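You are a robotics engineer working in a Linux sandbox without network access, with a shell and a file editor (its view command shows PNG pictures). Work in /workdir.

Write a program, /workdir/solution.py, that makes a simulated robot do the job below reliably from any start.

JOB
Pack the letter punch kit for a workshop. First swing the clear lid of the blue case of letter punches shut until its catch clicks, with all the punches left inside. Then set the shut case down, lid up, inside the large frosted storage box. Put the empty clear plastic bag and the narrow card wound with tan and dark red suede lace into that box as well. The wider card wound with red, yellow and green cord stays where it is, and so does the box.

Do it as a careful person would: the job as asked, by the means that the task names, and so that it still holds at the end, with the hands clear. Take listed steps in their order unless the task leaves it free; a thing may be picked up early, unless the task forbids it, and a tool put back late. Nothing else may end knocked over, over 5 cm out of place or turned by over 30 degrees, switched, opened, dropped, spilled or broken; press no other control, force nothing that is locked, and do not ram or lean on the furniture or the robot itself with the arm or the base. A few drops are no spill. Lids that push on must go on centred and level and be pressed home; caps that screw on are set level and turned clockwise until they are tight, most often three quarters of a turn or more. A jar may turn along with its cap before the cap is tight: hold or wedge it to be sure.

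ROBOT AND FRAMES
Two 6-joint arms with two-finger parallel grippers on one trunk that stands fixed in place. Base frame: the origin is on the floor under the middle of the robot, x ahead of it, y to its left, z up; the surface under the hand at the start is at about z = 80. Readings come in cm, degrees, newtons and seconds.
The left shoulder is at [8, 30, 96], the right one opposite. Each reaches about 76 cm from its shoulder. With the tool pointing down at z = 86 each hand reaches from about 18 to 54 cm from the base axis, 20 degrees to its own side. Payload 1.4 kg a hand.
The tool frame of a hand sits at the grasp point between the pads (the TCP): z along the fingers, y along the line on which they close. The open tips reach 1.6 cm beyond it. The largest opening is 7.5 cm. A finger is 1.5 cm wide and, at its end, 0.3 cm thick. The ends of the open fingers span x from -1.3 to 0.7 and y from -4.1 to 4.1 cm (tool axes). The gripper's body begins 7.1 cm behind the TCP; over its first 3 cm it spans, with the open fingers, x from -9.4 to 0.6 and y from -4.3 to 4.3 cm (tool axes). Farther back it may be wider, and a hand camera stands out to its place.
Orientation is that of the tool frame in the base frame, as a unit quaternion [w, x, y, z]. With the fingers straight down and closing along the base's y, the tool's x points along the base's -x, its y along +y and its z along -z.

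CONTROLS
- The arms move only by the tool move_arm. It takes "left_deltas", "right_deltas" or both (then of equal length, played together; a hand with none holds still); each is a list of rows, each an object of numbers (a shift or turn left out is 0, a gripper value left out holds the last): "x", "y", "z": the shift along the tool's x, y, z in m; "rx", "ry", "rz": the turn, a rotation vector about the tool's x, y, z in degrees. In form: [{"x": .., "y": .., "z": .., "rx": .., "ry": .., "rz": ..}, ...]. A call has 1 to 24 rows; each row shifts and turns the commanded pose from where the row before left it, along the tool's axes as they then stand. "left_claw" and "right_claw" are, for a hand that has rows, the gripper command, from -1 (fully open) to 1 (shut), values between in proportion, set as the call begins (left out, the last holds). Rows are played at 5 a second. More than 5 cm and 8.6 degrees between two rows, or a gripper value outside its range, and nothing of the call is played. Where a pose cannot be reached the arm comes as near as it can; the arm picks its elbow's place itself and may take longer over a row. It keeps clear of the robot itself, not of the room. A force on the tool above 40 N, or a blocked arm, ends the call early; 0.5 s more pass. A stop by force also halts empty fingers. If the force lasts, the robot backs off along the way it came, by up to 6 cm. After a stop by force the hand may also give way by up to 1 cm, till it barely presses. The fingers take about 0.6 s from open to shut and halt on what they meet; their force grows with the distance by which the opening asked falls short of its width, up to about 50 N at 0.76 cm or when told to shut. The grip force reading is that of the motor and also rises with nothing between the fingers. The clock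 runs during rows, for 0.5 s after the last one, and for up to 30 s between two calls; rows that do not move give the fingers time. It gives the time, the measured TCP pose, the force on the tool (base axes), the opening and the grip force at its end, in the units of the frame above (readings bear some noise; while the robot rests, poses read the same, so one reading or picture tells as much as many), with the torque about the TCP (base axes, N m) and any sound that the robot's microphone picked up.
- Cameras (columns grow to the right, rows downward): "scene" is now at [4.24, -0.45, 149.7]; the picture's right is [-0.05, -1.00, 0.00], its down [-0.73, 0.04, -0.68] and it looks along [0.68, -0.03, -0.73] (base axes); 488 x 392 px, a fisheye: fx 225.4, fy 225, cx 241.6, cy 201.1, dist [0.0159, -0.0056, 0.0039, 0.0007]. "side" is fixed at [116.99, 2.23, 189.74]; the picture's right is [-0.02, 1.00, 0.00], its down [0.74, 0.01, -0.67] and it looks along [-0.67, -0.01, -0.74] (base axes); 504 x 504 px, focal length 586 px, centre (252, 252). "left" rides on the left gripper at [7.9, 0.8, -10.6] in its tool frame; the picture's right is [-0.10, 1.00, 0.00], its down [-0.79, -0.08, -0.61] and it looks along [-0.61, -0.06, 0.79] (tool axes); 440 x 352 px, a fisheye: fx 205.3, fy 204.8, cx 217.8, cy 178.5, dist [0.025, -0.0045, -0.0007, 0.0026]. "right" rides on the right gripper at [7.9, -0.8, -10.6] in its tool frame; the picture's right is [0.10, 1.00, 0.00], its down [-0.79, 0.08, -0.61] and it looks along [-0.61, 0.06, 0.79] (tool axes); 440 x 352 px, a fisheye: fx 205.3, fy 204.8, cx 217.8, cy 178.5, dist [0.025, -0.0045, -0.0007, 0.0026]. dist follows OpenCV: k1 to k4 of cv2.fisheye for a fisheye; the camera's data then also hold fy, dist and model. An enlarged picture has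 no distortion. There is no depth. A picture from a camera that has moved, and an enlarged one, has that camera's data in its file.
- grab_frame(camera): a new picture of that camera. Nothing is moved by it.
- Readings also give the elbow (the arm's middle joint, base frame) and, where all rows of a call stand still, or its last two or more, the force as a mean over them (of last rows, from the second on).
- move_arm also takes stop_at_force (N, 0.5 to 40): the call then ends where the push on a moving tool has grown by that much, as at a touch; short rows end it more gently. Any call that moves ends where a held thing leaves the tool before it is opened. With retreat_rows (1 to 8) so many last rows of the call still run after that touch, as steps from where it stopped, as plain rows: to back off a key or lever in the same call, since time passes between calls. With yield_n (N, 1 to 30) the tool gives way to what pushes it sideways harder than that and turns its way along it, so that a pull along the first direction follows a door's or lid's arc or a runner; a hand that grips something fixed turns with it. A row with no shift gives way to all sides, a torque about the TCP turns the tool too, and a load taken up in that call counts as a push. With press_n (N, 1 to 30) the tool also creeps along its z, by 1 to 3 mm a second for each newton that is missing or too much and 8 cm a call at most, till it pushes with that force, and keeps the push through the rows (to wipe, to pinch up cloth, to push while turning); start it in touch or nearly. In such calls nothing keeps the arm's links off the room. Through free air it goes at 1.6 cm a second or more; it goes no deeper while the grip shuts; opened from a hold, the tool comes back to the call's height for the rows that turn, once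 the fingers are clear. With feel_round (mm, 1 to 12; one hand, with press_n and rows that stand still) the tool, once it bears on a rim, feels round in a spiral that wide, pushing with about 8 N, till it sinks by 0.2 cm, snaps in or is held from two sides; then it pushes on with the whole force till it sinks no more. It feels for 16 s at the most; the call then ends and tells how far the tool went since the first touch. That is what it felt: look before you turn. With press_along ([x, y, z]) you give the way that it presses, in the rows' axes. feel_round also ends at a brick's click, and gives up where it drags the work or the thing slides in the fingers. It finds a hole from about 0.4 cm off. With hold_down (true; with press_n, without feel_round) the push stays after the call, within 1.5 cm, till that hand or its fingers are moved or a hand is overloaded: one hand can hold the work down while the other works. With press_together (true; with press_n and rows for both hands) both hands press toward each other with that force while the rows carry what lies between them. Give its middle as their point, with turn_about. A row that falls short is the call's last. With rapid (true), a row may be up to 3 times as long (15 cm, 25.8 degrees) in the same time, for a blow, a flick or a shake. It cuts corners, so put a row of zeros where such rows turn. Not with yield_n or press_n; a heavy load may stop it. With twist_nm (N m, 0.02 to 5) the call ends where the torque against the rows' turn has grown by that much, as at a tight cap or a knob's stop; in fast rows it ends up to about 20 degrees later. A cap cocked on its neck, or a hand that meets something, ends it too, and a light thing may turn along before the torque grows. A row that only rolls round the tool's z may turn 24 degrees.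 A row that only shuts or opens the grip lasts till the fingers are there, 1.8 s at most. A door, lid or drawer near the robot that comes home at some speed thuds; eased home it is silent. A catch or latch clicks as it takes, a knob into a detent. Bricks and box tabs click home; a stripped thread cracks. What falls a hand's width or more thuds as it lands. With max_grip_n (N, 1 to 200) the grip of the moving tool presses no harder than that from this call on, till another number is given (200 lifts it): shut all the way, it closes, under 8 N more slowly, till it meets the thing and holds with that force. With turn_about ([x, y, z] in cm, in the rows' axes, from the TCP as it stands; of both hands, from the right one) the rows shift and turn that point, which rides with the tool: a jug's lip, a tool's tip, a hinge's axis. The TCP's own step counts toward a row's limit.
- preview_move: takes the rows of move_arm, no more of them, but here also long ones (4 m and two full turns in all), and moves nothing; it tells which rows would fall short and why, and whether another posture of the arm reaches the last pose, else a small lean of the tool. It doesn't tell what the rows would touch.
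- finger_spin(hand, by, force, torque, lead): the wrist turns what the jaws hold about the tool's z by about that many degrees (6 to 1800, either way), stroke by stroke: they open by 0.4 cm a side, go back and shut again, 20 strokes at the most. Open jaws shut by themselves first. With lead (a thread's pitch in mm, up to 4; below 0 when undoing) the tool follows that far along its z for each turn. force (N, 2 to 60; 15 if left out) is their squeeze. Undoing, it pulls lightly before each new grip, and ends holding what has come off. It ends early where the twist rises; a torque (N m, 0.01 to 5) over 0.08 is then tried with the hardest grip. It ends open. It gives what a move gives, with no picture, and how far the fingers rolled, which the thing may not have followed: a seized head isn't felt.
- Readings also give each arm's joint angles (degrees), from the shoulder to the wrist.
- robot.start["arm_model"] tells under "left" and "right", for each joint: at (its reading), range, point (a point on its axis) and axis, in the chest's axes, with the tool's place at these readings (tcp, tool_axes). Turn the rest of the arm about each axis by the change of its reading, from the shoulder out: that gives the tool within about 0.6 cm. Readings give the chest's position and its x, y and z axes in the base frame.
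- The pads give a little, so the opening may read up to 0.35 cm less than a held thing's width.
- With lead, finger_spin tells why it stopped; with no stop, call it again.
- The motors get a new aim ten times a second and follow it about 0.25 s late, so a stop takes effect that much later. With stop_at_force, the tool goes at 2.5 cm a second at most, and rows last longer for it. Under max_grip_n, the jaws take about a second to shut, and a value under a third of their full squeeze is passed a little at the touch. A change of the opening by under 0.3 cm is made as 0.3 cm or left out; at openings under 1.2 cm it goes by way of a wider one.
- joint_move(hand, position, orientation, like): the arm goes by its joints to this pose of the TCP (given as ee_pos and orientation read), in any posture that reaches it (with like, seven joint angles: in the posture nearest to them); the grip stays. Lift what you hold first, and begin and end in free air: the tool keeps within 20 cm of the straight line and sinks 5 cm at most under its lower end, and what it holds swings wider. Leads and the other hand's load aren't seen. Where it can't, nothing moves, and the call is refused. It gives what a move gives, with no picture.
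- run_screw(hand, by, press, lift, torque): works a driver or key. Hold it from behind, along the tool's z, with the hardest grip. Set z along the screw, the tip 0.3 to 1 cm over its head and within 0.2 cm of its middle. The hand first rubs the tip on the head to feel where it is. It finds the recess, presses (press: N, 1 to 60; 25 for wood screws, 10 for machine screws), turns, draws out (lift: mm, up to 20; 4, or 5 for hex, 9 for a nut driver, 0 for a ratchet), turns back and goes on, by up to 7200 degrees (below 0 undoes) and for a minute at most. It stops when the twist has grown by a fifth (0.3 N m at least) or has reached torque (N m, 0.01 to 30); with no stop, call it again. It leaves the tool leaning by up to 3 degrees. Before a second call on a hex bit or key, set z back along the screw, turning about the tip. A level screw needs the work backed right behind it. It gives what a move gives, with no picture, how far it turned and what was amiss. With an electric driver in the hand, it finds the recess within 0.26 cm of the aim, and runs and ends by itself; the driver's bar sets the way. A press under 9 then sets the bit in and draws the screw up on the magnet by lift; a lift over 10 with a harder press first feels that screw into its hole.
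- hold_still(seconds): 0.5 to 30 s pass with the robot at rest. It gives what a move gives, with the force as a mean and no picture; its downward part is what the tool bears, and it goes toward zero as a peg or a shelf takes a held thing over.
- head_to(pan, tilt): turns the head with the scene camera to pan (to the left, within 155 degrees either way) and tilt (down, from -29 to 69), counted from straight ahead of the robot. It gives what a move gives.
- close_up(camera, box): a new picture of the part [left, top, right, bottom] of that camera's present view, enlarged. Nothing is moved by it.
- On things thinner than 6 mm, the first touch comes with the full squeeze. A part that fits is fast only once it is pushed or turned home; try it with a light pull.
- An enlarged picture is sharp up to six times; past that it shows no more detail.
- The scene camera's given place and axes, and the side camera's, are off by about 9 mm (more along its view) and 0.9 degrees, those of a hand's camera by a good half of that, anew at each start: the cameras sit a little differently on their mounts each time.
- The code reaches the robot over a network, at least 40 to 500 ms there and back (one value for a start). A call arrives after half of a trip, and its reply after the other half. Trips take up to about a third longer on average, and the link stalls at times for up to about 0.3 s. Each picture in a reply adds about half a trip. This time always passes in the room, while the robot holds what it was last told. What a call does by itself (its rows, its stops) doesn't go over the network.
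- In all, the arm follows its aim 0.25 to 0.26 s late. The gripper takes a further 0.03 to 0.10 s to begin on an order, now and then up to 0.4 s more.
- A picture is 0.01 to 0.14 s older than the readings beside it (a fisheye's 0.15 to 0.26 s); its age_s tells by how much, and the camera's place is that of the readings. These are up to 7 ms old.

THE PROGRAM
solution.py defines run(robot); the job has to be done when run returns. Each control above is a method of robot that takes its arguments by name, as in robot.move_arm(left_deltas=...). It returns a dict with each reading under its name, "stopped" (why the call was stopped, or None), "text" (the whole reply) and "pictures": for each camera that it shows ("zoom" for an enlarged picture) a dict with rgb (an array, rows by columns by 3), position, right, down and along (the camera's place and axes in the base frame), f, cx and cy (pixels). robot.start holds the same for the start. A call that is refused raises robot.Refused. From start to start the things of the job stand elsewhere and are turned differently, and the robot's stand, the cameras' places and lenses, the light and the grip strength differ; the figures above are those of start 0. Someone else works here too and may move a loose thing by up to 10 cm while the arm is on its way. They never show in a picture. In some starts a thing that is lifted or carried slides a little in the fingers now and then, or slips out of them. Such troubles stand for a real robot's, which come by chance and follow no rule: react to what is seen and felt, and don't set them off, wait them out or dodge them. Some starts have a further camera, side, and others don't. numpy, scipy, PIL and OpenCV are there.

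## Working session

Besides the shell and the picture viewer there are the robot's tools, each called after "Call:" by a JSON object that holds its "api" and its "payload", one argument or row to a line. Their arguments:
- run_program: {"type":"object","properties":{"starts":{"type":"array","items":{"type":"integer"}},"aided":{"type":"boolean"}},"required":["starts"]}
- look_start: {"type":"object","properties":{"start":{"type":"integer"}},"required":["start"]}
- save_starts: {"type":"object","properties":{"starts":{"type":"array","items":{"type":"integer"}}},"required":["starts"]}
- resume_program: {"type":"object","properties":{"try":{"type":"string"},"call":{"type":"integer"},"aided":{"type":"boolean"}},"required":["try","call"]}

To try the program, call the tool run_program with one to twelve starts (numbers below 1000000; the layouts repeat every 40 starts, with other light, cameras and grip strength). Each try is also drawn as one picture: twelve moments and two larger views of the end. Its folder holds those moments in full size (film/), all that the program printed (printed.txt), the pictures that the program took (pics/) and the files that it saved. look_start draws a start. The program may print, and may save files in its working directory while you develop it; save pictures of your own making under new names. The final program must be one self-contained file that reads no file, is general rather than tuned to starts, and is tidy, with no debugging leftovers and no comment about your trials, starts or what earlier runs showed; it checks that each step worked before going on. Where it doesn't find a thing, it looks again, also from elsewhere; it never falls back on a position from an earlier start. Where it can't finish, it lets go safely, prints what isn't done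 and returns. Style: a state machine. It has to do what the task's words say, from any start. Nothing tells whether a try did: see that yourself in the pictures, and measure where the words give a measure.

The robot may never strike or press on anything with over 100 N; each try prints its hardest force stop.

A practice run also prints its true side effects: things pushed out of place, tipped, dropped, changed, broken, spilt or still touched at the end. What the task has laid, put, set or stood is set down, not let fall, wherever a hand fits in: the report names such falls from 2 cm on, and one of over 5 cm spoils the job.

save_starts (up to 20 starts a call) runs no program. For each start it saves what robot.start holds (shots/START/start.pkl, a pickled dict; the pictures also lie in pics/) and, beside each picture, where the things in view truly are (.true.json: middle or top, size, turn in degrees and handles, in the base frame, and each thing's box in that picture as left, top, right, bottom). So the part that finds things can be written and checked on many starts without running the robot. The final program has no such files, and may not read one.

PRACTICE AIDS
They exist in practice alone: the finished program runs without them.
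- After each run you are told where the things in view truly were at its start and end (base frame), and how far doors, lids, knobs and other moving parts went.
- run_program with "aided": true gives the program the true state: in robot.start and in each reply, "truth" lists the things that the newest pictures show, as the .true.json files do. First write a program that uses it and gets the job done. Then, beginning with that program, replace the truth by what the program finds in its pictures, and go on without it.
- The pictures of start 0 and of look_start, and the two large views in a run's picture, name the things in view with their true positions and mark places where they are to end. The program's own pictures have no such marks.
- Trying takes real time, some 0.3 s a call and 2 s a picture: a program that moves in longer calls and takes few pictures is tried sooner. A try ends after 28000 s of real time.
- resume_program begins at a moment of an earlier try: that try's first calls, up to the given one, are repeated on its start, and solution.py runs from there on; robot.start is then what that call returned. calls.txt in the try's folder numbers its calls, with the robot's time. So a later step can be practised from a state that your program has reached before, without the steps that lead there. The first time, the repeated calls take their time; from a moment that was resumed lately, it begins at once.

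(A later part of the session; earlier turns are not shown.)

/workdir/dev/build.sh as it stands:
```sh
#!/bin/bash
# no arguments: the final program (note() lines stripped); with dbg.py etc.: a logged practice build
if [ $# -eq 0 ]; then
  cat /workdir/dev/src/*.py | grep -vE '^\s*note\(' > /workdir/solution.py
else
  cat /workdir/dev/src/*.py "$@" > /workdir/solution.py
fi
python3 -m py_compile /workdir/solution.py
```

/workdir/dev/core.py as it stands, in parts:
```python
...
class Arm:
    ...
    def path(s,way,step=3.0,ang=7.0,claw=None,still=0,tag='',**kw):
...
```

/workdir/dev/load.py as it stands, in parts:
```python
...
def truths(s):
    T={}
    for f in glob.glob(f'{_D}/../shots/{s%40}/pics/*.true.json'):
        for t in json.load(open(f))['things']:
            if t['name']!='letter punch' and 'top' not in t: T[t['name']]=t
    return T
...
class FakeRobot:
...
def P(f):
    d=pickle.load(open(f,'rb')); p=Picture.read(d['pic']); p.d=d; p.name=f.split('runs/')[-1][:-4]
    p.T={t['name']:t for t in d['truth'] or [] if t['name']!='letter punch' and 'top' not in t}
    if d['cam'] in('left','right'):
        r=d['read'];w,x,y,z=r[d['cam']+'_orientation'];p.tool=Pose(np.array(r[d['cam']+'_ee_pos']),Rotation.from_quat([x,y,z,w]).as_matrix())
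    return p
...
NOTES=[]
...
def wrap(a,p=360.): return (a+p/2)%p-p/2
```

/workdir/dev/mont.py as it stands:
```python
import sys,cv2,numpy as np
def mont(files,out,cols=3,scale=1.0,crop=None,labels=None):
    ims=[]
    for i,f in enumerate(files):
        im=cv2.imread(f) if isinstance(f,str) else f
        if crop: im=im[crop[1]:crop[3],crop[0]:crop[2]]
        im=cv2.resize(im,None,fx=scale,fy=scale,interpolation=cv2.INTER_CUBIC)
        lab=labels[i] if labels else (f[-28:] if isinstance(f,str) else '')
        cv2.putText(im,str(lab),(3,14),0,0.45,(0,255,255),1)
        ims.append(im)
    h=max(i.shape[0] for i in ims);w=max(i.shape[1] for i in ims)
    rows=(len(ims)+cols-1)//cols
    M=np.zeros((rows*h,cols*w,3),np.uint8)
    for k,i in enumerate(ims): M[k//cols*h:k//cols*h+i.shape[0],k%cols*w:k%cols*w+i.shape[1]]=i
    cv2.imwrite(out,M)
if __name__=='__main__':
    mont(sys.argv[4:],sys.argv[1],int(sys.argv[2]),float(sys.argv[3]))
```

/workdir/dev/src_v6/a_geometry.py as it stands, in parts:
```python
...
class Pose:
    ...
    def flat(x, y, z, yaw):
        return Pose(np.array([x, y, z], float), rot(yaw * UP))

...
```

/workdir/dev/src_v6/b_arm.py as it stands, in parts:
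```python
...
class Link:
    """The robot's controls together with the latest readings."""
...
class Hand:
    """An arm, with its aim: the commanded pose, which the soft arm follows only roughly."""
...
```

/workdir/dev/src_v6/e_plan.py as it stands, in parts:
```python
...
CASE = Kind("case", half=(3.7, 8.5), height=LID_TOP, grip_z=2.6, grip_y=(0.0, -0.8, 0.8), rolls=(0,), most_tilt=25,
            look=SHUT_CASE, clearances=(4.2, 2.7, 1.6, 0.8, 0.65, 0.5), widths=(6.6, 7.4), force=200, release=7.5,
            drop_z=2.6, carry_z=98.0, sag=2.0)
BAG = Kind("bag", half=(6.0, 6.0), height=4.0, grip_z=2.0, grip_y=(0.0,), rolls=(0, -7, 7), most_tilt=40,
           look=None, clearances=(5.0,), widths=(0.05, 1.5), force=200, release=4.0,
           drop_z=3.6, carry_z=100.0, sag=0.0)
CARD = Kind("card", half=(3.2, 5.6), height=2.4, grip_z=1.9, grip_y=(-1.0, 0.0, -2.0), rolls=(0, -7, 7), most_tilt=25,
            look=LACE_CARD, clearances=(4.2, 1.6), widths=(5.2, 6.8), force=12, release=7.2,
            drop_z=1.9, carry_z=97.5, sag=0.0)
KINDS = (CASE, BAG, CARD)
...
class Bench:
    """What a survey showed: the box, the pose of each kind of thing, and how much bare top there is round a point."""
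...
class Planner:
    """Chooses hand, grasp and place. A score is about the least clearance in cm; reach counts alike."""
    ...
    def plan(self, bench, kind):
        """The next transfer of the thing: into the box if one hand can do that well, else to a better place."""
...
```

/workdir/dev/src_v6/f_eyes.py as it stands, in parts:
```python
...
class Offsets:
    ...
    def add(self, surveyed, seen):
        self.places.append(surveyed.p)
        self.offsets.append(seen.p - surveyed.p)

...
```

View /workdir/runs/031_start223/film.png

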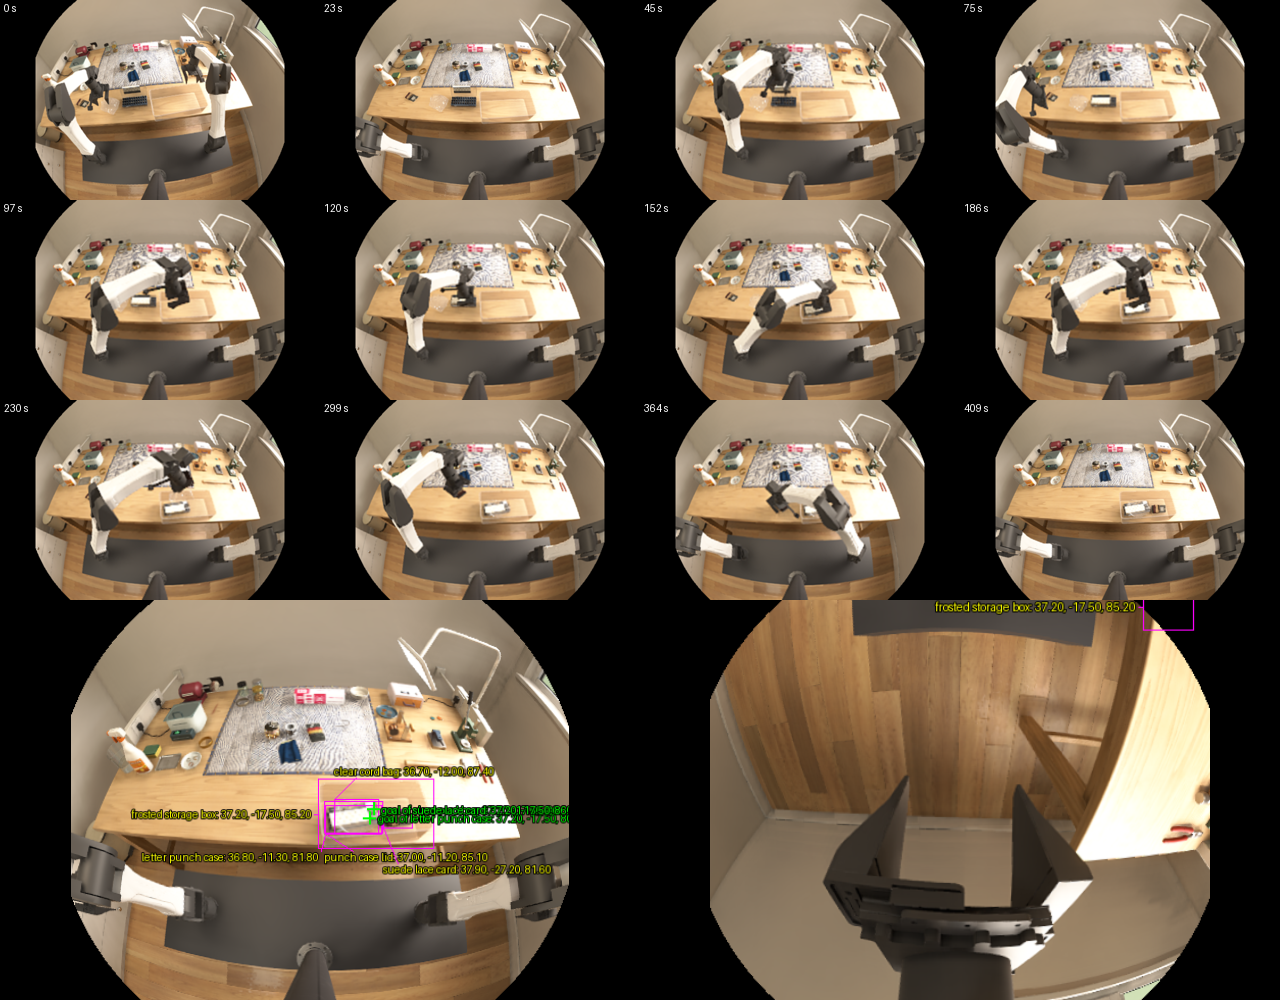

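```bash
cd /workdir; sed -n '1,25p;56,400p' dev/src/e_plan.py
```

```text
# ---------------------------------------------------------------- planning

# The box: its origin lies under its middle and y runs along its length. Half sizes are (across, along).
BOX_RIM_Z = 10.5
BOX_FLOOR_Z = 0.3
BOX_INNER_FLOOR = np.array([7.6, 15.2])
BOX_INNER_RIM = np.array([8.2, 15.9])
BOX_OUTER_RIM = np.array([8.65, 16.4])

HAND_CAMERA = np.array([8.7, 0.0, -11.8])

# The way of the shut fingertips from behind the open lid to above its front, as (x, z) in the case's frame.
LID_WAY = ((12.0, 4.6), (5.5, 8.6), (2.0, 8.6), (-1.2, 7.3))


@dataclass(frozen=True)
class Kind:
    """How a thing is handled. Its origin lies under its middle and y runs along its length."""
    name: str
    half: tuple        # half width and half length
    height: float
    grip_z: float      # height of the grasp point over its underside
    grip_y: tuple      # grasp places along its length, the best first

def hand_outline(opening):
    """Points on the outside of the fingers, body and camera, in the tool frame."""
    inner = opening / 2
    one_side = polyline([(0.8, inner + 0.3, 1.6), (0.5, inner + 2.7, -5.3), (0.5, inner + 2.7, -6.4),
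                         (-9.9, inner + 2.5, -6.4), (-9.9, inner + 2.5, -5.2), (-5.5, inner + 2.0, -3.8),
                         (-0.4, inner + 0.3, 1.6)], 1.6)
    one_side = np.vstack([one_side, [(-9.4, 4.3, -10.0), (0.6, 4.3, -10.0)]])
    camera = HAND_CAMERA + np.vstack([np.eye(3), -np.eye(3)]) * [1.8, 2.2, 1.8]
    return np.vstack([one_side, one_side * [1, -1, 1], camera, polyline([(-1, 0, -11.4), (7, 0, -11.2)], 2.0),
                      polyline([(-9.4, 0, -7), (-9.4, 0, -13), (-7.3, 0, -20)], 3.0)])


@dataclass
class Bench:
    """What a survey showed: the box, the pose of each kind of thing, and how much bare top there is round a point."""
    box: Pose = None
    things: dict = field(default_factory=dict)
    lid_down: bool = False
    room: object = None
    faint_bag: tuple = (0.55, None)  # score and pose of the best patch that is too faint to be trusted at once

    def in_box(self, pose):
        return outside(self.box.inverse()(pose.p), BOX_INNER_FLOOR) < 0

    def clearance(self, points, inside, without):
        """Least distance of each set of points from the box and from the case."""
        local = self.box.inverse()(points)
        if inside:
            share = np.clip(local[..., 2:] / BOX_RIM_Z, 0, 1)
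            wall = -outside(local, BOX_INNER_FLOOR + share * (BOX_INNER_RIM - BOX_INNER_FLOOR))
        else:
            wall = outside(local, BOX_OUTER_RIM)
        gap = np.maximum(wall, local[..., 2] - BOX_RIM_Z)
        if without is not CASE:
            local = self.things[CASE].inverse()(points)
            gap = np.minimum(gap, np.maximum(outside(local, CASE.half), local[..., 2] - CASE.height))
        return gap.min(-1)


@dataclass
class Transfer:
    """One pick and place. Source and target are in the survey's terms, the rest in those of the arm's readings."""
    kind: Kind
    hand: Hand
    grasp: Pose         # the tool's pose in the thing's frame
    source: Pose
    target: Pose
    into_box: bool
    seen: Pose = None   # the thing as the hand's camera shows it
    shift: Pose = None  # from the survey's terms to the arm's, near the target
    attempts: int = 0
    putting_back: bool = False

    def turn_back(self):
        self.target, self.shift, self.into_box, self.putting_back = self.seen, None, False, True

    def release_pose(self):
        """Where the tool is when it lets go."""
        target = self.target if self.shift is None else self.shift @ self.target
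        return (target @ self.grasp).moved((self.kind.drop_z - self.kind.grip_z) * UP)


class Planner:
    """Chooses hand, grasp and place. A score is about the least clearance in cm; reach counts alike."""

    BEST = 2.0
    GOOD = 0.6
    FAIR = 0.2
    USABLE = -0.2

    def __init__(self, hands):
        self.hands = hands
        self.failed = []      # transfers whose way of grasping did not work
        self.relayed = set()  # things that have been moved to a better place on the table

    def lid_sweep(self, case, lid_down):
        """The hand and the poses that swing the lid down (or only lead to pressing it, if it is down)."""
        tips = case([(x, 3.0, z) for x, z in LID_WAY[-1 if lid_down else 0:]])
        options = []
        for hand in self.hands:
            bearing = azimuth(tips[0] - hand.arm.base)
            for roll in (0, -45, 45, -90, 90):
                for lean in range(15, 60, 5):
                    R = hand.arm.leaned(Pose(tips[0], tool_axes(bearing + roll)), lean).R
                    way = tips - R @ FINGERTIP
                    room = hand.arm.margin(np.vstack([way, way[-1] - 4 * UP]), np.array([R] * (len(way) + 1))).min()
                    camera = (R @ HAND_CAMERA)[2] - 6.0
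                    score = min(room / 6, camera, 1.5) - 0.02 * lean - 0.004 * abs(roll) - 0.004 * abs(bearing)
                    options.append((score, hand, [Pose(p, R) for p in way]))
        return max(options, key=lambda option: option[0])[1:]

    @staticmethod
    def box_view(hand, box, release):
        """A pose turned like the one in which the hand lets go, from which its camera sees the box from end to end."""
        forward = box.R[:, 1] * np.sign(box.R[:, 1] @ np.cross(release.R[:, 1], UP))
        across = np.cross(forward, UP)
        shifts = grid((0, -9), (18, 9), 3.0, 0.0).reshape(-1, 3)[:, :2]
        options = []
        for tilt in range(0, 45, 5):
            R = tool_axes(azimuth(forward), tilt)
            for z in (TRAVEL_Z + 1, TRAVEL_Z + 4, TRAVEL_Z + 7):
                camera = R @ HAND_CAMERA + (z - TABLE_Z) * UP
                behind = BOX_INNER_FLOOR[1] + camera[2] * np.tan(np.radians(tilt - 3)) + camera @ forward
                places = box.p - behind * forward + (z - TABLE_Z) * UP + shifts @ [forward, across]
                scores = (np.minimum(hand.arm.margin(places, np.array([R] * len(places))), 5.0)
                          - np.abs(shifts) @ [0.1, 0.04] - 0.02 * abs(tilt - 12) - 0.02 * z)
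                options.append((scores.max(), Pose(places[scores.argmax()], R)))
        return max(options, key=lambda option: option[0])[1]

    @staticmethod
    def reach(hand, kind, p, R, straight):
        arm = hand.arm
        low = np.minimum(arm.margin(p, R), arm.margin(p + straight * UP, R))
        top = p * [1, 1, 0] + (kind.carry_z + kind.sag) * UP
        out = (p - arm.base) * [1, 1, 0]
        axis = np.cross(out / np.linalg.norm(out, axis=-1, keepdims=True), UP)
        high = np.max([arm.margin(top, rot(lean * axis) @ R) for lean in (0, 12, 24)], axis=0)
        return np.minimum(low, high + 3) / 6

    def scores(self, bench, kind, hand, places, picking, inside, grasps=None):
        """Score of each grasp (columns) with the thing at each of the places (rows)."""
        grasps, costs = zip(*(grasps or kind.grasps()))
        lift = 0.0 if picking else kind.drop_z - kind.grip_z
        p = np.vstack([place([grasp.p for grasp in grasps]) for place in places]) + lift * UP
        R = np.vstack([place.R @ np.array([grasp.R for grasp in grasps]) for place in places])
        straight = kind.height - kind.grip_z + 3.0 if picking else 3.0 + kind.sag
        score = np.minimum(self.reach(hand, kind, p, R, straight), self.BEST)
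        some = score > -0.25
        points = hand_outline(7.5 if picking else kind.release) @ R[some].transpose(0, 2, 1) + p[some, None]
        score[some] = np.minimum(score[some], bench.clearance(points, inside, kind))
        return score.reshape(len(places), -1) - costs

    def box_places(self, bench, kind):
        """Places in the box, each with the highest score it may get: the case at one end, the rest beside it."""
        box = bench.box
        if kind is CASE:
            along = BOX_INNER_FLOOR[1] - CASE.half[1] - 0.2
            return [(box @ Pose.flat(0, end * along, BOX_FLOOR_Z, yaw + skew), 0.8 if skew else self.BEST)
                    for end in (1, -1) for yaw in (0, 180) for skew in (0, -6, 6)]
        case = bench.things[CASE]
        middle = box.inverse()(case.p)[1]
        end = -np.sign(middle) or 1.0
        near, far = end * middle + CASE.half[1], BOX_INNER_FLOOR[1] + 0.2
        places = [(case @ Pose.flat(0, 0, CASE.height, yaw), 0.45) for yaw in (0, 180)]
        if far - near > (8.0 if kind is BAG else 2 * CARD.half[1]):
            shifts, skew = ((0.0, -1.0), 15) if kind is BAG else ((0.0,), 5)
            places += [(box @ Pose.flat(0, end * ((near + far) / 2 + shift), BOX_FLOOR_Z, yaw + turn),
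                        1.0 if shift or turn else self.BEST)
                       for shift in shifts for yaw in (0, 180) for turn in (0, -skew, skew)]
        return places

    def box_scores(self, bench, kind, hand):
        places, ceilings = zip(*self.box_places(bench, kind))
        return places, np.minimum(self.scores(bench, kind, hand, places, False, True), np.array(ceilings)[:, None])

    def room_left(self, bench, case_place):
        """How well the card could be put in after the case has gone to this place."""
        later = Bench(bench.box, {CASE: case_place})
        return max(self.box_scores(later, CARD, hand)[1].max() for hand in self.hands)

    @staticmethod
    def table_places(bench, kind):
        """Free places on the table where a thing may be passed on or gripped anew, and a cost for cramped ones."""
        outline = polyline(np.array([(1, 1), (1, -1), (-1, -1), (-1, 1), (1, 1), (-1, -1)]) * kind.half, 2.0)
        outline = np.c_[outline, np.zeros(len(outline))]
        obstacles = [(bench.box.inverse(), BOX_OUTER_RIM + 2.5)] + [
            (pose.inverse(), np.add(other.half, 1.5)) for other, pose in bench.things.items() if other is not kind]
        places, costs = [], []
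        for x, y, _ in grid((28, -21), (52, 21), 3.0, TABLE_Z).reshape(-1, 3):
            for yaw in range(0, 360 if kind is CARD else 180, 15):
                place = Pose.flat(x, y, TABLE_Z, yaw)
                points = place(outline)
                room = bench.room(points).min()
                if room > 2.0 and all(outside(frame(points), half).min() > 0 for frame, half in obstacles):
                    places.append(place)
                    costs.append(0.2 * max(5.0 - room, 0.0))
        return places, np.array(costs)

    def distrust(self, kind, hand):
        """A cost for each grasp, which grows once grasps like it have failed twice."""
        failed = [transfer.grasp.R for transfer in self.failed if transfer.kind is kind and transfer.hand is hand]
        return np.array([0.4 * max(sum(np.linalg.norm(rotvec(grasp.R @ R.T)) < 12 for R in failed) - 1, 0)
                         for grasp, _ in kind.grasps()])

    def plan(self, bench, kind):
        """The next transfer of the thing: into the box if one hand can do that well, else to a better place."""
        source = bench.things[kind]
        sources = [source.moved(0, yaw * UP) for yaw in (range(0, 180, 15) if kind is BAG else (0,))]
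        picks, puts, options = {}, {}, []
        for hand in self.hands:
            picks[hand] = self.scores(bench, kind, hand, sources, True, bench.in_box(source))
            picks[hand] -= self.distrust(kind, hand)
            places, put = self.box_scores(bench, kind, hand)
            if kind is CASE:
                put = np.minimum(put, [[self.room_left(bench, place) + 0.3] for place in places])
            puts[hand] = put.max(0)
            options.append(self.best(kind, hand, sources, picks[hand], places, put, True))
        direct = max(score for score, _ in options)
        enough = self.FAIR if kind in self.relayed else self.GOOD
        places, cramped = self.table_places(bench, kind) if direct < enough and not bench.in_box(source) else ([], 0)
        if places:
            onward = np.max([np.minimum(self.scores(bench, kind, hand, places, True, False) - 0.6, puts[hand]).max(1)
                             for hand in self.hands], axis=0)
            remote = 0.02 * np.array([max(np.linalg.norm((place.p - hand.arm.base)[:2]) for hand in self.hands) - 40
                                      for place in places]).clip(0)
            for hand in self.hands:
                put = np.minimum(self.scores(bench, kind, hand, places, False, False), onward[:, None] - 0.15)
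                put -= (remote + cramped)[:, None]
                options.append(self.best(kind, hand, sources, picks[hand], places, put, False))
            options = options[:2] + [option for option in options[2:] if option[0] > direct + 0.15]
        score, transfer = max(options, key=lambda option: option[0])
        note("plan", kind.name, direct, score)
        return transfer if score > self.USABLE else None

    @staticmethod
    def best(kind, hand, sources, pick, places, put, into_box):
        first, second = pick.max(0), put.max(0)
        both = np.minimum(first, second)
        choice = np.argmax(both + 0.1 * (first + second))
        return both[choice], Transfer(kind, hand, kind.grasps()[choice][0], sources[pick[:, choice].argmax()],
                                      places[put[:, choice].argmax()], into_box)

    def regripped(self, bench, transfer, grasp):
        """The grasp to go by, given the one that is seen: as much of its turn as the hand can follow."""
        options = [(Pose(grasp.p, transfer.grasp.toward(grasp, share).R), 0.0) for share in (1.0, 0.7, 0.4, 0.0)]
        scores, = self.scores(bench, transfer.kind, transfer.hand, [transfer.target], False, transfer.into_box,
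                              options)
        return options[np.minimum(scores, 0.5).argmax()][0]
```

```bash
cd /workdir; python3 - <<'E'
import sys,cv2
sys.path.insert(0,'dev')
from mont import mont
d='runs/031_start223/pics/'
fs=['123_zoom','156_zoom','169_zoom','254_zoom']
mont([cv2.resize(cv2.imread(d+f+'.png'),(560,400)) for f in fs],'view/a.png',2,1.0,labels=fs)
E
```

```text
(no output)
```

View /workdir/view/a.png

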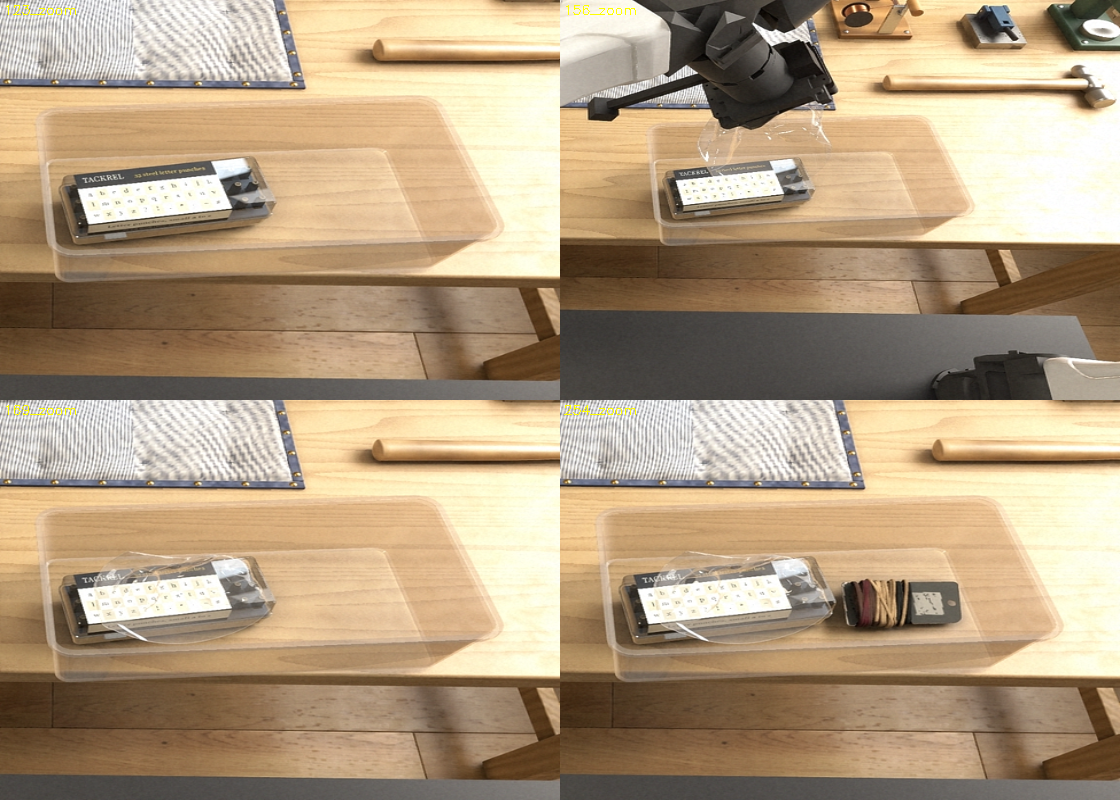

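```bash
cd /workdir; grep -hE "== APPROACH (bag|card).*tgt \[[^]]* 8[56]\.[0-9]* *\]" runs/0[12]*/log.txt -c | paste -sd+ | bc; grep -E "== APPROACH (bag|card).*tgt \[[^]]* 8[56]\.[0-9]* *\]" runs/0[12]*/log.txt | cut -c1-140; echo; grep -E "> plan" runs/02[3-9]_*/log.txt | awk '{print $(NF-2), $(NF-1), $NF, $1}' | sort -k3 -n | head -24; ls dev/*.py | tr '\n' ' '
```

```text
runs/016_start19/log.txt:== APPROACH card right src [35.9 -2.7 80. ] 0 tgt [ 42.2 -29.   86. ] -17 box tilt 0

case 0.34 0.34 runs/023_start141/log.txt:
card 0.37 0.37 runs/023_start135/log.txt:
case -0.19 0.45 runs/024_start143/log.txt:
case -0.09 0.46 runs/027_start183/log.txt:
case -0.09 0.46 runs/029_start183/log.txt:
card -0.33 0.50 runs/023_start132/log.txt:
case 0.52 0.52 runs/029_start137/log.txt:
card 0.17 0.53 runs/029_start183/log.txt:
case -0.18 0.55 runs/026_start174/log.txt:
case -0.22 0.55 runs/027_start174/log.txt:
case -0.26 0.55 runs/026_start174/log.txt:
card 0.17 0.56 runs/027_start183/log.txt:
case 0.58 0.58 runs/027_start181/log.txt:
case 0.34 0.59 runs/023_start133/log.txt:
card 0.17 0.60 runs/024_start143/log.txt:
case 0.61 0.61 runs/023_start141/log.txt:
case 0.09 0.62 runs/025_start157/log.txt:
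card -0.33 0.64 runs/025_start163/log.txt:
case 0.30 0.64 runs/029_start137/log.txt:
case 0.31 0.64 runs/023_start137/log.txt:
case 0.31 0.64 runs/023_start137/log.txt:
case 0.31 0.64 runs/023_start137/log.txt:
case 0.32 0.64 runs/026_start137/log.txt:
bag 0.45 0.65 runs/024_start143/log.txt:
dev/aid.py dev/anom.py dev/around.py dev/cal1.py dev/cal2.py dev/core.py dev/dbg.py dev/e1.py dev/e2.py dev/e3.py dev/e4.py dev/e5.py dev/e6.py dev/e7.py dev/ed1.py dev/ed2.py dev/ed3.py dev/ed4.py dev/ed5.py dev/ed6.py dev/ed7.py dev/ed8.py dev/ed9.py dev/final_v2.py dev/injA.py dev/injB.py dev/load.py dev/meas.py dev/mont.py dev/moved.py dev/pm.py dev/reach.py dev/seq.py dev/sub.py dev/summ.py dev/t_bagin.py dev/t_bare.py dev/t_box.py dev/t_box0.py dev/t_box2.py dev/t_box3.py dev/t_box4.py dev/t_box5.py dev/t_box6.py dev/t_box7.py dev/t_bw.py dev/t_c1.py dev/t_c2.py dev/t_c3.py dev/t_c4.py dev/t_c5.py dev/t_c6.py dev/t_c7.py dev/t_cal135.py dev/t_cal2.py dev/t_cal3.py dev/t_card.py dev/t_card0.py dev/t_card2.py dev/t_card3.py dev/t_card4.py dev/t_card5.py dev/t_expo.py dev/t_film.py dev/t_fing.py dev/t_fl.py dev/t_flip.py dev/t_grasp.py dev/t_hb0.py dev/t_hb1.py dev/t_hb2.py dev/t_hb3.py dev/t_hb4.py dev/t_hb5.py dev/t_hb6.py dev/t_hb6r.py dev/t_hbag.py dev/t_held.py dev/t_kin.py dev/t_l127.py dev/t_lab2.py dev/t_lab3.py dev/t_lab4.py dev/t_label.py dev/t_plan.py dev/t_plan2.py dev/t_rec.py dev/t_slid.py dev/t_stale.py dev/t_top.py dev/t_v.py dev/unused.py bash: bc: command not found
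```

```bash
cd /workdir; sed -n '140,170p' dev/src/d_things.py; cat dev/src/f_eyes.py | sed -n '1,400p' | grep -n "def survey" -A75 | cut -c1-135
```

```text
def bare_top(picture, things):
    """A function that tells how far points lie inside the wood of the table, bare but for the given things."""
    cell = 0.5
    points = grid(BENCH_LOW, BENCH_HIGH, cell, TABLE_Z)
    image = top_view(picture, points)
    wood = np.nanmedian(image[(np.abs(points[..., :2] - (42, 10)) < (9, 30)).all(-1)], axis=0)
    bare = (np.abs(image - wood) < (0.25, 0.11, 0.12)).all(-1)
    rays = picture.camera.p - points
    for kind, pose in things.items():
        for height in (0.0, kind.height):
            bare |= outside(pose.inverse()(points + height * rays / rays[..., 2:]), kind.half) < 1.5
    depths = cell * ndimage.distance_transform_edt(ndimage.binary_closing(bare, iterations=2))

    def room(places):
        return ndimage.map_coordinates(depths, ((places[:, :2] - BENCH_LOW) / cell).T, order=0)

    return room
134:    def survey(self, camera, bench, last_box, expected):
135-        """Add to the bench what it lacks and the camera shows; expected holds places in the box to look at first."""
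136-        view = camera.whole()
137-        if bench.box is None and camera is self.scene:
138-            bench.box = self.box(view, last_box)
139-        if bench.box is None:
140-            return
141-        for kind, find in ((CASE, self.case), (CARD, self.card), (BAG, self.bag)):
142-            if kind not in bench.things:
143-                pose = find(camera, view, bench, [bench.box @ expected[kind]] if kind in expected else [])
144-                if pose is not None:
145-                    bench.things[kind] = pose if camera is self.scene else pose.moved(-self.offsets.at(pose) * (X + Y))
146-        bench.room = bench.room or bare_top(view, bench.things)
147-
148-    def box(self, view, last):
149-        def guesses():
150-            if last is not None:
151-                yield last
152-            outline = BoxOutline(view, np.array([42.0, 0.0, 85.0]), 1.2)
153-            turns = [rot(yaw * UP) for yaw in range(-90, 90, 5)]
154-            yield from outline.search(BENCH_LOW, BENCH_HIGH, TABLE_Z, turns, 5, 3)
155-
156-        fits = []
157-        for guess in guesses():
158-            picture = self.scene.zoom(guess, BOX_OUTER_RIM + 3, BOX_RIM_Z)
159-            score, pose = match_box(picture, guess, 4.5, 7.5)
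160-            note("box", score, pose)
161-            pose = Pose.flat(*seated(pose, picture, TABLE_Z).p, pose.yaw)
162-            unmoved = last is not None and np.linalg.norm(pose.p - last.p) < 1.5
163-            fits.append((score + 0.15 * unmoved, pose))
164-            if fits[-1][0] > 0.72:
165-                break
166-        score, pose = max(fits, key=lambda fit: fit[0])
167-        return pose if score > 0.58 else None
168-
169-    @staticmethod
170-    def case(camera, view, bench, guesses):
171-        """The pose of the case; the bench is told whether its lid is down."""
172-        rough = [look.refine(view, look.search(view, BENCH_LOW, BENCH_HIGH, TABLE_Z)[0])
173-                 for look in (OPEN_CASE, SHUT_CASE)]
174-        for guess in guesses + [pose for _, pose in sorted(rough, key=lambda fit: -fit[0])]:
175-            picture = camera.zoom(guess, (11, 11), 9)
176-            open_score, open_pose = match(OPEN_CASE, picture, guess, 4)
177-            shut_score, agreement, shut_pose = match_shut_case(picture, guess)
178-            note("case", open_score, open_pose, shut_score, shut_pose, agreement)
179-            sure = shut_score + 0.5 * agreement > (0.8 if bench.in_box(shut_pose) else 1.02)
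180-            bench.lid_down = sure and shut_score > open_score
181-            if bench.lid_down or (open_score > 0.6 and not bench.in_box(open_pose)):
182-                return shut_pose if bench.lid_down else open_pose
183-        return None
184-
185-    @staticmethod
186-    def card(camera, view, bench, guesses):
187-        for guess in guesses + LACE_CARD.search(view, BENCH_LOW, BENCH_HIGH, TABLE_Z, count=3):
188-            score, pose = match(LACE_CARD, camera.zoom(guess, (9, 9), 2), guess, 3)
189-            note("card", score, pose)
190-            if score > (0.45 if bench.in_box(pose) and any(guess is place for place in guesses) else 0.57):
191-                return pose
192-        return None
193-
194-    def bag(self, _camera, view, bench, guesses):
195-        """On the table the bag is a pale patch. In the box it only shows as a change between two pictures."""
196-        def free(points):
197-            clear = np.any([np.linalg.norm((points - hand.arm.base)[..., :2], axis=-1) < REACH for hand in self.on], 0)
198-            rays = view.camera.p - points
199-            for height in (0.0, BOX_RIM_Z / 2, BOX_RIM_Z):
200-                clear &= outside(bench.box.inverse()(points + height * rays / rays[..., 2:]), BOX_OUTER_RIM) > 0
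201-            for kind, pose in bench.things.items():
202-                clear &= outside(pose.inverse()(points), kind.half) > 0
203-            return clear
204-
205-        score, pose = find_bag(view, BENCH_LOW, BENCH_HIGH, TABLE_Z, free)
206-        note("bag", score, pose)
207-        if self.without_bag is not None and np.allclose(view.camera.R, self.without_bag.camera.R, atol=0.02):
208-            change, place = find_new_film(self.without_bag, view, bench.box)
209-            note("film", change, place)
```

```bash
cd /workdir; cat dev/t_plan2.py; cat dev/load.py; ls shots | wc -l
```

```text
from load import *
import sys
for s in map(int,sys.argv[1:]):
    k=Link(FakeRobot(s));Hs=[Hand(k,'left'),Hand(k,'right')];B=bench_from(truths(s));cx=B.things[CASE].p[0]
    B.is_bare=lambda P:np.abs(P[...,0]-cx)<12.5
    pl=Planner(Hs)
    print(s,'box',B.box.p[:2],round(B.box.yaw),'case',B.things[CASE].p[:2])
    places,_=zip(*pl.box_places(B,CASE))
    print('  room',np.round([pl.room_left(B,p) for p in places],1))
    tp=pl.table_places(B,CASE); print('  table places',len(tp))
    for h in Hs:
        pick=pl.scores(B,CASE,h,[B.things[CASE]],True,False)
        _,put=pl.box_scores(B,CASE,h)
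        print(' ',h.side,'pick %.1f'%pick.max(),'put',put.max(1).round(1),'both',np.minimum(pick,put).max(1).round(1))
        if tp:
            a=pl.scores(B,CASE,h,tp,True,False); b=pl.scores(B,CASE,h,tp,False,False)
            print('     table pick %.1f put %.1f onward %.1f'%(a.max(),np.minimum(b,pick).max(),np.minimum(a-0.6,put.max(0)).max()))
import pickle,glob,json,os,time
_D=os.path.dirname(os.path.abspath(__file__))
for _f in sorted(glob.glob(_D+'/src/*.py')): exec(compile(open(_f).read(),_f,'exec'))
def truths(s):
    T={}
    for f in glob.glob(f'{_D}/../shots/{s%40}/pics/*.true.json'):
        for t in json.load(open(f))['things']:
            if t['name']!='letter punch' and 'top' not in t: T[t['name']]=t
    return T
def bench_from(T):
    c=T['letter punch case'];b=T['frosted storage box'];k=T['suede lace card'];g=T['clear cord bag']
    case=Pose.flat(*c['centre'][:2],c['foot_top_z'][0],c['yaw']+90); case=case@Pose.flat(0.2,0,0,0)
    return Bench(Pose.flat(*b['centre'][:2],80,wrap(b['yaw']+90,180)),{CASE:case,BAG:Pose.flat(*g['centre'][:2],80,0),CARD:Pose.flat(*k['centre'][:2],k['foot_top_z'][0],k['yaw'])},T['punch case lid']['now'])
class FakeRobot:
    def __init__(s,n): s.start=pickle.load(open(f'{_D}/../shots/{n}/start.pkl','rb'))
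def P(f):
    d=pickle.load(open(f,'rb')); p=Picture.read(d['pic']); p.d=d; p.name=f.split('runs/')[-1][:-4]
    p.T={t['name']:t for t in d['truth'] or [] if t['name']!='letter punch' and 'top' not in t}
    if d['cam'] in('left','right'):
        r=d['read'];w,x,y,z=r[d['cam']+'_orientation'];p.tool=Pose(np.array(r[d['cam']+'_ee_pos']),Rotation.from_quat([x,y,z,w]).as_matrix())
    return p
def G(pat): return sorted(glob.glob(_D+'/../runs/'+pat))
def draw(p,pts,col=(0,255,0),im=None,s=1):
    if im is None: im=cv2.resize(np.clip(p.rgb,0,255).astype(np.uint8)[:,:,::-1],None,fx=s,fy=s,interpolation=cv2.INTER_CUBIC)
    for u in p.project(np.reshape(pts,(-1,3))):
        if np.isfinite(u).all(): cv2.circle(im,tuple(int(v) for v in ((u+.5)*s-.5)*16),8,col,-1,cv2.LINE_AA,4)
    return im
from mont import mont
def calib(d):
    out={}
    for f in glob.glob(d+'/p00[68]_*cal.pkl'):
        p=P(f);p.camera=p.tool.inverse()@p.camera
        out[p.d['cam']]=fit_edges(p,Pose(np.zeros(3)),FINGER_EDGES,warmth,(0.9,0.5,0.25,0.15),(0.4,0.4,0.4,0.6,0.6,0.6))[0]
    return out
def fixcam(p,C):
    p.camera=p.tool@C[p.d['cam']].inverse()@p.tool.inverse()@p.camera
def mounts(d):
    out={}
    for side,n in (('left',0),('right',0)):
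        p=P(sorted(glob.glob(f'{d}/p*_{side}*.pkl'))[1]);m=p.tool.inverse()@p.camera;p.camera=m
        C,a=max((fit_edges(p,Pose(np.array(x)),FINGER_EDGES,warmth,(0.9,0.5,0.25,0.15),(0.4,0.4,0.4,0.6,0.6,0.6)) for x in [(0.,0,0),*product((-.6,.6),repeat=3)]),key=lambda f:f[1])
        out[side]=C.inverse()@m;out[side+'C']=(C,a)
    return out
MNT={}
def H(f):
    d=os.path.dirname(f)
    if d not in MNT: MNT[d]=mounts(d)
    p=P(f);p.camera=p.tool@MNT[d][p.d['cam']];return p
def tcase(T):
    c=T['letter punch case'];return Pose.flat(*c['centre'][:2],c['centre'][2]-1.4,c['yaw']+90)@Pose.flat(0.2,0,0,0)
NOTES=[]
def note(*a): NOTES.append(a)
def wrap(a,p=360.): return (a+p/2)%p-p/2
39
```

```bash
cd /workdir/dev; cat > t_plan3.py <<'E'
import os
os.environ['OMP_NUM_THREADS']=os.environ['OPENBLAS_NUM_THREADS']='1'
from load import *
import load,sys
from multiprocessing import Pool
orig=Planner.box_places
def seq(a):
    s,ceil=a
    Planner.box_places=lambda self,b,k:[(p,ceil if c==0.45 else c) for p,c in orig(self,b,k)]
    R=FakeRobot(s);k=Link(R);Hs=[Hand(k,'left'),Hand(k,'right')];T=truths(s)
    c=T['letter punch case'];b=T['frosted storage box'];kk=T['suede lace card'];g=T['clear cord bag']
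    B=Bench(Pose.flat(*b['centre'][:2],80,wrap(b['yaw']+90,180)),{CASE:Pose.flat(*c['centre'][:2],80,c['yaw']+90)@Pose.flat(0.2,0,0,0),BAG:Pose.flat(*g['centre'][:2],80,0),CARD:Pose.flat(*kk['centre'][:2],80,kk['yaw'])},True)
    cx=c['centre'][0];B.room=lambda P:np.minimum(P[:,0]-(cx-14.5),cx+12.5-P[:,0])
    pl=Planner(Hs);out=[]
    for kind in KINDS:
        for i in range(4):
            t=pl.plan(B,kind)
            if t is None: out.append(kind.name+':NONE');break
            B.things[kind]=t.target
            out.append(f"{kind.name}:{t.hand.side[0]}{'T' if t.target.p[2]>84 else 'B' if t.into_box else '-'}{NOTES[-1][3]:.2f}")
            if t.into_box: break
            pl.relayed.add(kind)
    return ' '.join(out)
if __name__=='__main__':
    S=[s for s in range(40) if s!=26]
    with Pool(os.cpu_count()) as p:
        res={c:p.map(seq,[(s,c) for s in S]) for c in (0.45,0.2,0.1)}
    for i,s in enumerate(S):
        r=[res[c][i] for c in res]
        if len(set(r))>1 or 'T' in r[0] or 'NONE' in r[0] or s==23: print(s,*r,sep='\n   ')
E
time python3 t_plan3.py
```

```text
23
   case:l-0.38 case:rB1.44 bag:l-0.90 bag:rB1.91 card:l-0.60 card:rB1.37
   case:l-0.38 case:rB1.44 bag:l-0.90 bag:rB1.91 card:l-0.60 card:rB1.37
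   case:l-0.38 case:rB1.44 bag:l-0.90 bag:rB1.91 card:l-0.60 card:rB1.37
real	6m39.914s
user	11m16.546s
sys	1m28.655s
```

```bash
cd /workdir
cat > solution.py <<'E'
def run(robot):
    s = robot.start
    print("stopped:", s.get("stopped"), [l for l in s["text"].splitlines() if l.startswith("heard")])
    print({k: s[k] for k in s if k.endswith(("width", "finger_force", "ee_pos"))})
E
```

```text
(no output)
```

Call:
{"api": "resume_program", "payload": {
  "try": "031_start216",
  "call": 291
}}

```text
start 216: the program ran to its end; ended at 606 s after 0 calls; force stops 0; side effects: none; picture: runs/032_start216/film.png
truly, at the start (base frame, cm): punch case lid middle [49.1, 5.0, 85.7], turned to 105.0 degrees (shut 0.0, open 105.0); letter punch case middle [42.3, 5.0, 81.4], turned -90.0 degrees; frosted storage box top [38.0, -22.7, 80.3], turned 92.0 degrees; clear cord bag middle [42.5, 24.0, 81.2]; frosted storage box middle [38.0, -22.7, 85.2], turned 92.0 degrees; suede lace card middle [50.4, 46.6, 81.2], turned -74.0 degrees; letter punch middle [40.5, 12.5, 82.6], turned -90.0 degrees; letter punch middle [42.5, 12.5, 82.6], turned -90.0 degrees; letter punch middle [44.5, 12.5, 82.6], turned -90.0 degrees; letter punch middle [40.5, 11.0, 82.6], turned -90.0 degrees; letter punch middle [42.5, 11.0, 82.6], turned -90.0 degrees; letter punch middle [44.5, 11.0, 82.6], turned -90.0 degrees; letter punch middle [40.5, 9.5, 82.6], turned -90.0 degrees; letter punch middle [42.5, 9.5, 82.6], turned -90.0 degrees; letter punch middle [44.5, 9.5, 82.6], turned -90.0 degrees; letter punch middle [40.5, 8.0, 82.6], turned -90.0 degrees
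truly, at the end (base frame, cm): punch case lid middle [39.8, -29.1, 85.1], turned to -0.0 degrees (shut 0.0, open 105.0); letter punch case middle [39.6, -29.1, 81.8], turned -87.0 degrees; frosted storage box top [38.0, -22.7, 80.3], turned 92.0 degrees; clear cord bag middle [35.7, -15.0, 82.0]; frosted storage box middle [38.0, -22.7, 85.2], turned 92.0 degrees; suede lace card middle [39.3, 2.2, 81.2], turned -97.0 degrees; letter punch middle [39.5, -21.6, 83.0], turned -87.0 degrees; letter punch middle [37.5, -21.7, 83.0], turned -87.0 degrees; letter punch middle [41.5, -21.5, 83.0], turned -88.0 degrees; letter punch middle [39.6, -23.1, 83.0], turned -87.0 degrees; letter punch middle [37.6, -23.2, 83.0], turned -87.0 degrees; letter punch middle [41.6, -23.0, 83.0], turned -87.0 degrees; letter punch middle [39.6, -24.6, 83.0], turned -87.0 degrees; letter punch middle [37.6, -24.7, 83.0], turned -87.0 degrees; letter punch middle [41.7, -24.5, 83.0], turned -87.0 degrees; letter punch middle [39.7, -26.1, 83.0], turned -87.0 degrees
truly, parts that move: punch case lid turns from 0 (shut) to 105 (open) degrees: 105 at the start, -0 to 105 on the way, -0 at the end
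stopped: stopped in row 9 (right hand): the held thing left the tool; the commanded pose is now the measured one []
{'left_ee_pos': [3.78, 54.11, 99.08], 'left_width': 7.22, 'left_finger_force': 0.0, 'right_ee_pos': [37.43, 3.76, 93.69], 'right_width': 2.92, 'right_finger_force': 0.0}
```

Call:
{"api": "resume_program", "payload": {
  "try": "031_start217",
  "call": 288
}}

```text
start 217: the program ran to its end; ended at 603 s after 0 calls; force stops 0; side effects: none; picture: runs/033_start217/film.png
truly, at the start (base frame, cm): punch case lid middle [54.1, 0.0, 85.7], turned to 105.0 degrees (shut 0.0, open 105.0); letter punch case middle [47.3, 0.0, 81.4], turned -90.0 degrees; frosted storage box top [44.9, -30.1, 80.3], turned -90.0 degrees; clear cord bag middle [47.5, 19.0, 81.2]; frosted storage box middle [44.9, -30.1, 85.2], turned -90.0 degrees; suede lace card middle [39.2, 44.2, 81.2], turned 96.0 degrees; letter punch middle [45.5, 7.5, 82.6], turned -90.0 degrees; letter punch middle [45.5, -7.5, 82.6], turned -90.0 degrees; letter punch middle [47.5, 7.5, 82.6], turned -90.0 degrees; letter punch middle [47.5, -7.5, 82.6], turned -90.0 degrees; letter punch middle [49.5, 7.5, 82.6], turned -90.0 degrees; letter punch middle [49.5, -7.5, 82.6], turned -90.0 degrees; letter punch middle [45.5, 6.0, 82.6], turned -90.0 degrees; letter punch middle [45.5, -6.0, 82.6], turned -90.0 degrees; letter punch middle [47.5, 6.0, 82.6], turned -90.0 degrees; letter punch middle [47.5, -6.0, 82.6], turned -90.0 degrees
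truly, at the end (base frame, cm): punch case lid middle [44.8, -23.8, 85.1], turned to -0.0 degrees (shut 0.0, open 105.0); letter punch case middle [44.9, -23.7, 81.8], turned 91.0 degrees; clear cord bag middle [46.1, -38.4, 81.8]; frosted storage box middle [44.9, -30.1, 85.2], turned -90.0 degrees; suede lace card middle [42.3, 1.7, 81.2], turned -13.0 degrees; letter punch middle [42.6, -16.2, 83.0], turned 90.0 degrees; letter punch middle [44.7, -16.2, 83.0], turned 90.0 degrees; letter punch middle [46.7, -16.2, 83.0], turned 90.0 degrees; letter punch middle [42.6, -17.7, 83.0], turned 90.0 degrees; letter punch middle [44.7, -17.7, 83.0], turned 90.0 degrees; letter punch middle [46.7, -17.7, 83.0], turned 90.0 degrees; letter punch middle [42.7, -19.2, 83.0], turned 91.0 degrees; letter punch middle [44.7, -19.2, 83.0], turned 91.0 degrees; letter punch middle [46.7, -19.2, 83.0], turned 91.0 degrees; letter punch middle [42.7, -20.7, 83.0], turned 91.0 degrees; letter punch middle [44.7, -20.7, 83.0], turned 90.0 degrees
truly, parts that move: punch case lid turns from 0 (shut) to 105 (open) degrees: 105 at the start, -0 to 105 on the way, -0 at the end; coil winder crank turns from 0 (shut) to 360 (open) degrees: 0 at the start, 0 to 0 on the way, 0 at the end; spray bottle trigger turns from 0 (shut) to 20 (open) degrees: -0 at the start, -0 to -0 on the way, -0 at the end
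stopped: stopped in row 9 (right hand): the held thing left the tool; the commanded pose is now the measured one []
{'left_ee_pos': [3.73, 54.03, 98.96], 'left_width': 7.24, 'left_finger_force': 0.1, 'right_ee_pos': [42.1, 0.66, 91.5], 'right_width': 4.0, 'right_finger_force': 0.1}
```

Call:
{"api": "resume_program", "payload": {
  "try": "031_start218",
  "call": 166
}}

```text
start 218: the program ran to its end; ended at 305 s after 0 calls; force stops 0; side effects: none; picture: runs/034_start218/film.png
truly, at the start (base frame, cm): punch case lid middle [44.1, 0.0, 85.7], turned to 105.0 degrees (shut 0.0, open 105.0); letter punch case middle [37.3, 0.0, 81.4], turned -90.0 degrees; frosted storage box top [39.9, -30.1, 80.3], turned -90.0 degrees; clear cord bag middle [37.5, 19.0, 81.2]; frosted storage box middle [39.9, -30.1, 85.2], turned -90.0 degrees; suede lace card middle [46.3, 36.8, 81.2], turned 76.0 degrees; letter punch middle [39.5, 7.5, 82.6], turned -90.0 degrees; letter punch middle [37.5, 7.5, 82.6], turned -90.0 degrees; letter punch middle [39.5, -7.5, 82.6], turned -90.0 degrees; letter punch middle [37.5, -7.5, 82.6], turned -90.0 degrees; letter punch middle [35.5, 7.5, 82.6], turned -90.0 degrees; letter punch middle [35.5, -7.5, 82.6], turned -90.0 degrees; copper ring middle [57.2, 44.5, 80.7], turned -90.0 degrees; letter punch middle [39.5, 6.0, 82.6], turned -90.0 degrees; letter punch middle [37.5, 6.0, 82.6], turned -90.0 degrees; letter punch middle [39.5, -6.0, 82.6], turned -90.0 degrees
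truly, at the end (base frame, cm): punch case lid middle [39.7, -23.3, 85.1], turned to -0.0 degrees (shut 0.0, open 105.0); letter punch case middle [39.9, -23.3, 81.8], turned 90.0 degrees; frosted storage box top [39.9, -30.1, 80.3], turned -90.0 degrees; clear cord bag middle [38.9, -39.7, 82.1]; frosted storage box middle [39.9, -30.1, 85.2], turned -90.0 degrees; suede lace card middle [36.0, -2.0, 81.2], turned -65.0 degrees; letter punch middle [37.6, -15.8, 83.0], turned 90.0 degrees; letter punch middle [39.7, -15.8, 83.0], turned 90.0 degrees; letter punch middle [41.7, -15.8, 83.0], turned 90.0 degrees; letter punch middle [37.6, -17.3, 83.0], turned 90.0 degrees; letter punch middle [39.7, -17.3, 83.0], turned 90.0 degrees; letter punch middle [41.7, -17.3, 83.0], turned 90.0 degrees; letter punch middle [37.6, -18.8, 83.0], turned 90.0 degrees; letter punch middle [39.7, -18.8, 83.0], turned 90.0 degrees; letter punch middle [41.7, -18.8, 83.0], turned 90.0 degrees; letter punch middle [37.6, -20.3, 83.0], turned 90.0 degrees
truly, parts that move: punch case lid turns from 0 (shut) to 105 (open) degrees: 105 at the start, -0 to 105 on the way, -0 at the end; ultrasonic cleaner start key slides from 0 (shut) to 2 (open) mm: -0 at the start, -0 to -0 on the way, -0 at the end; spray bottle trigger turns from 0 (shut) to 20 (open) degrees: -0 at the start, -0 to -0 on the way, -0 at the end
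stopped: stopped in row 12 (left hand): the held thing left the tool; the commanded pose is now the measured one ['heard: thud']
{'left_ee_pos': [35.2, -1.62, 98.53], 'left_width': 4.2, 'left_finger_force': 0.1, 'right_ee_pos': [3.87, -54.2, 99.03], 'right_width': 3.95, 'right_finger_force': 0.1}
```

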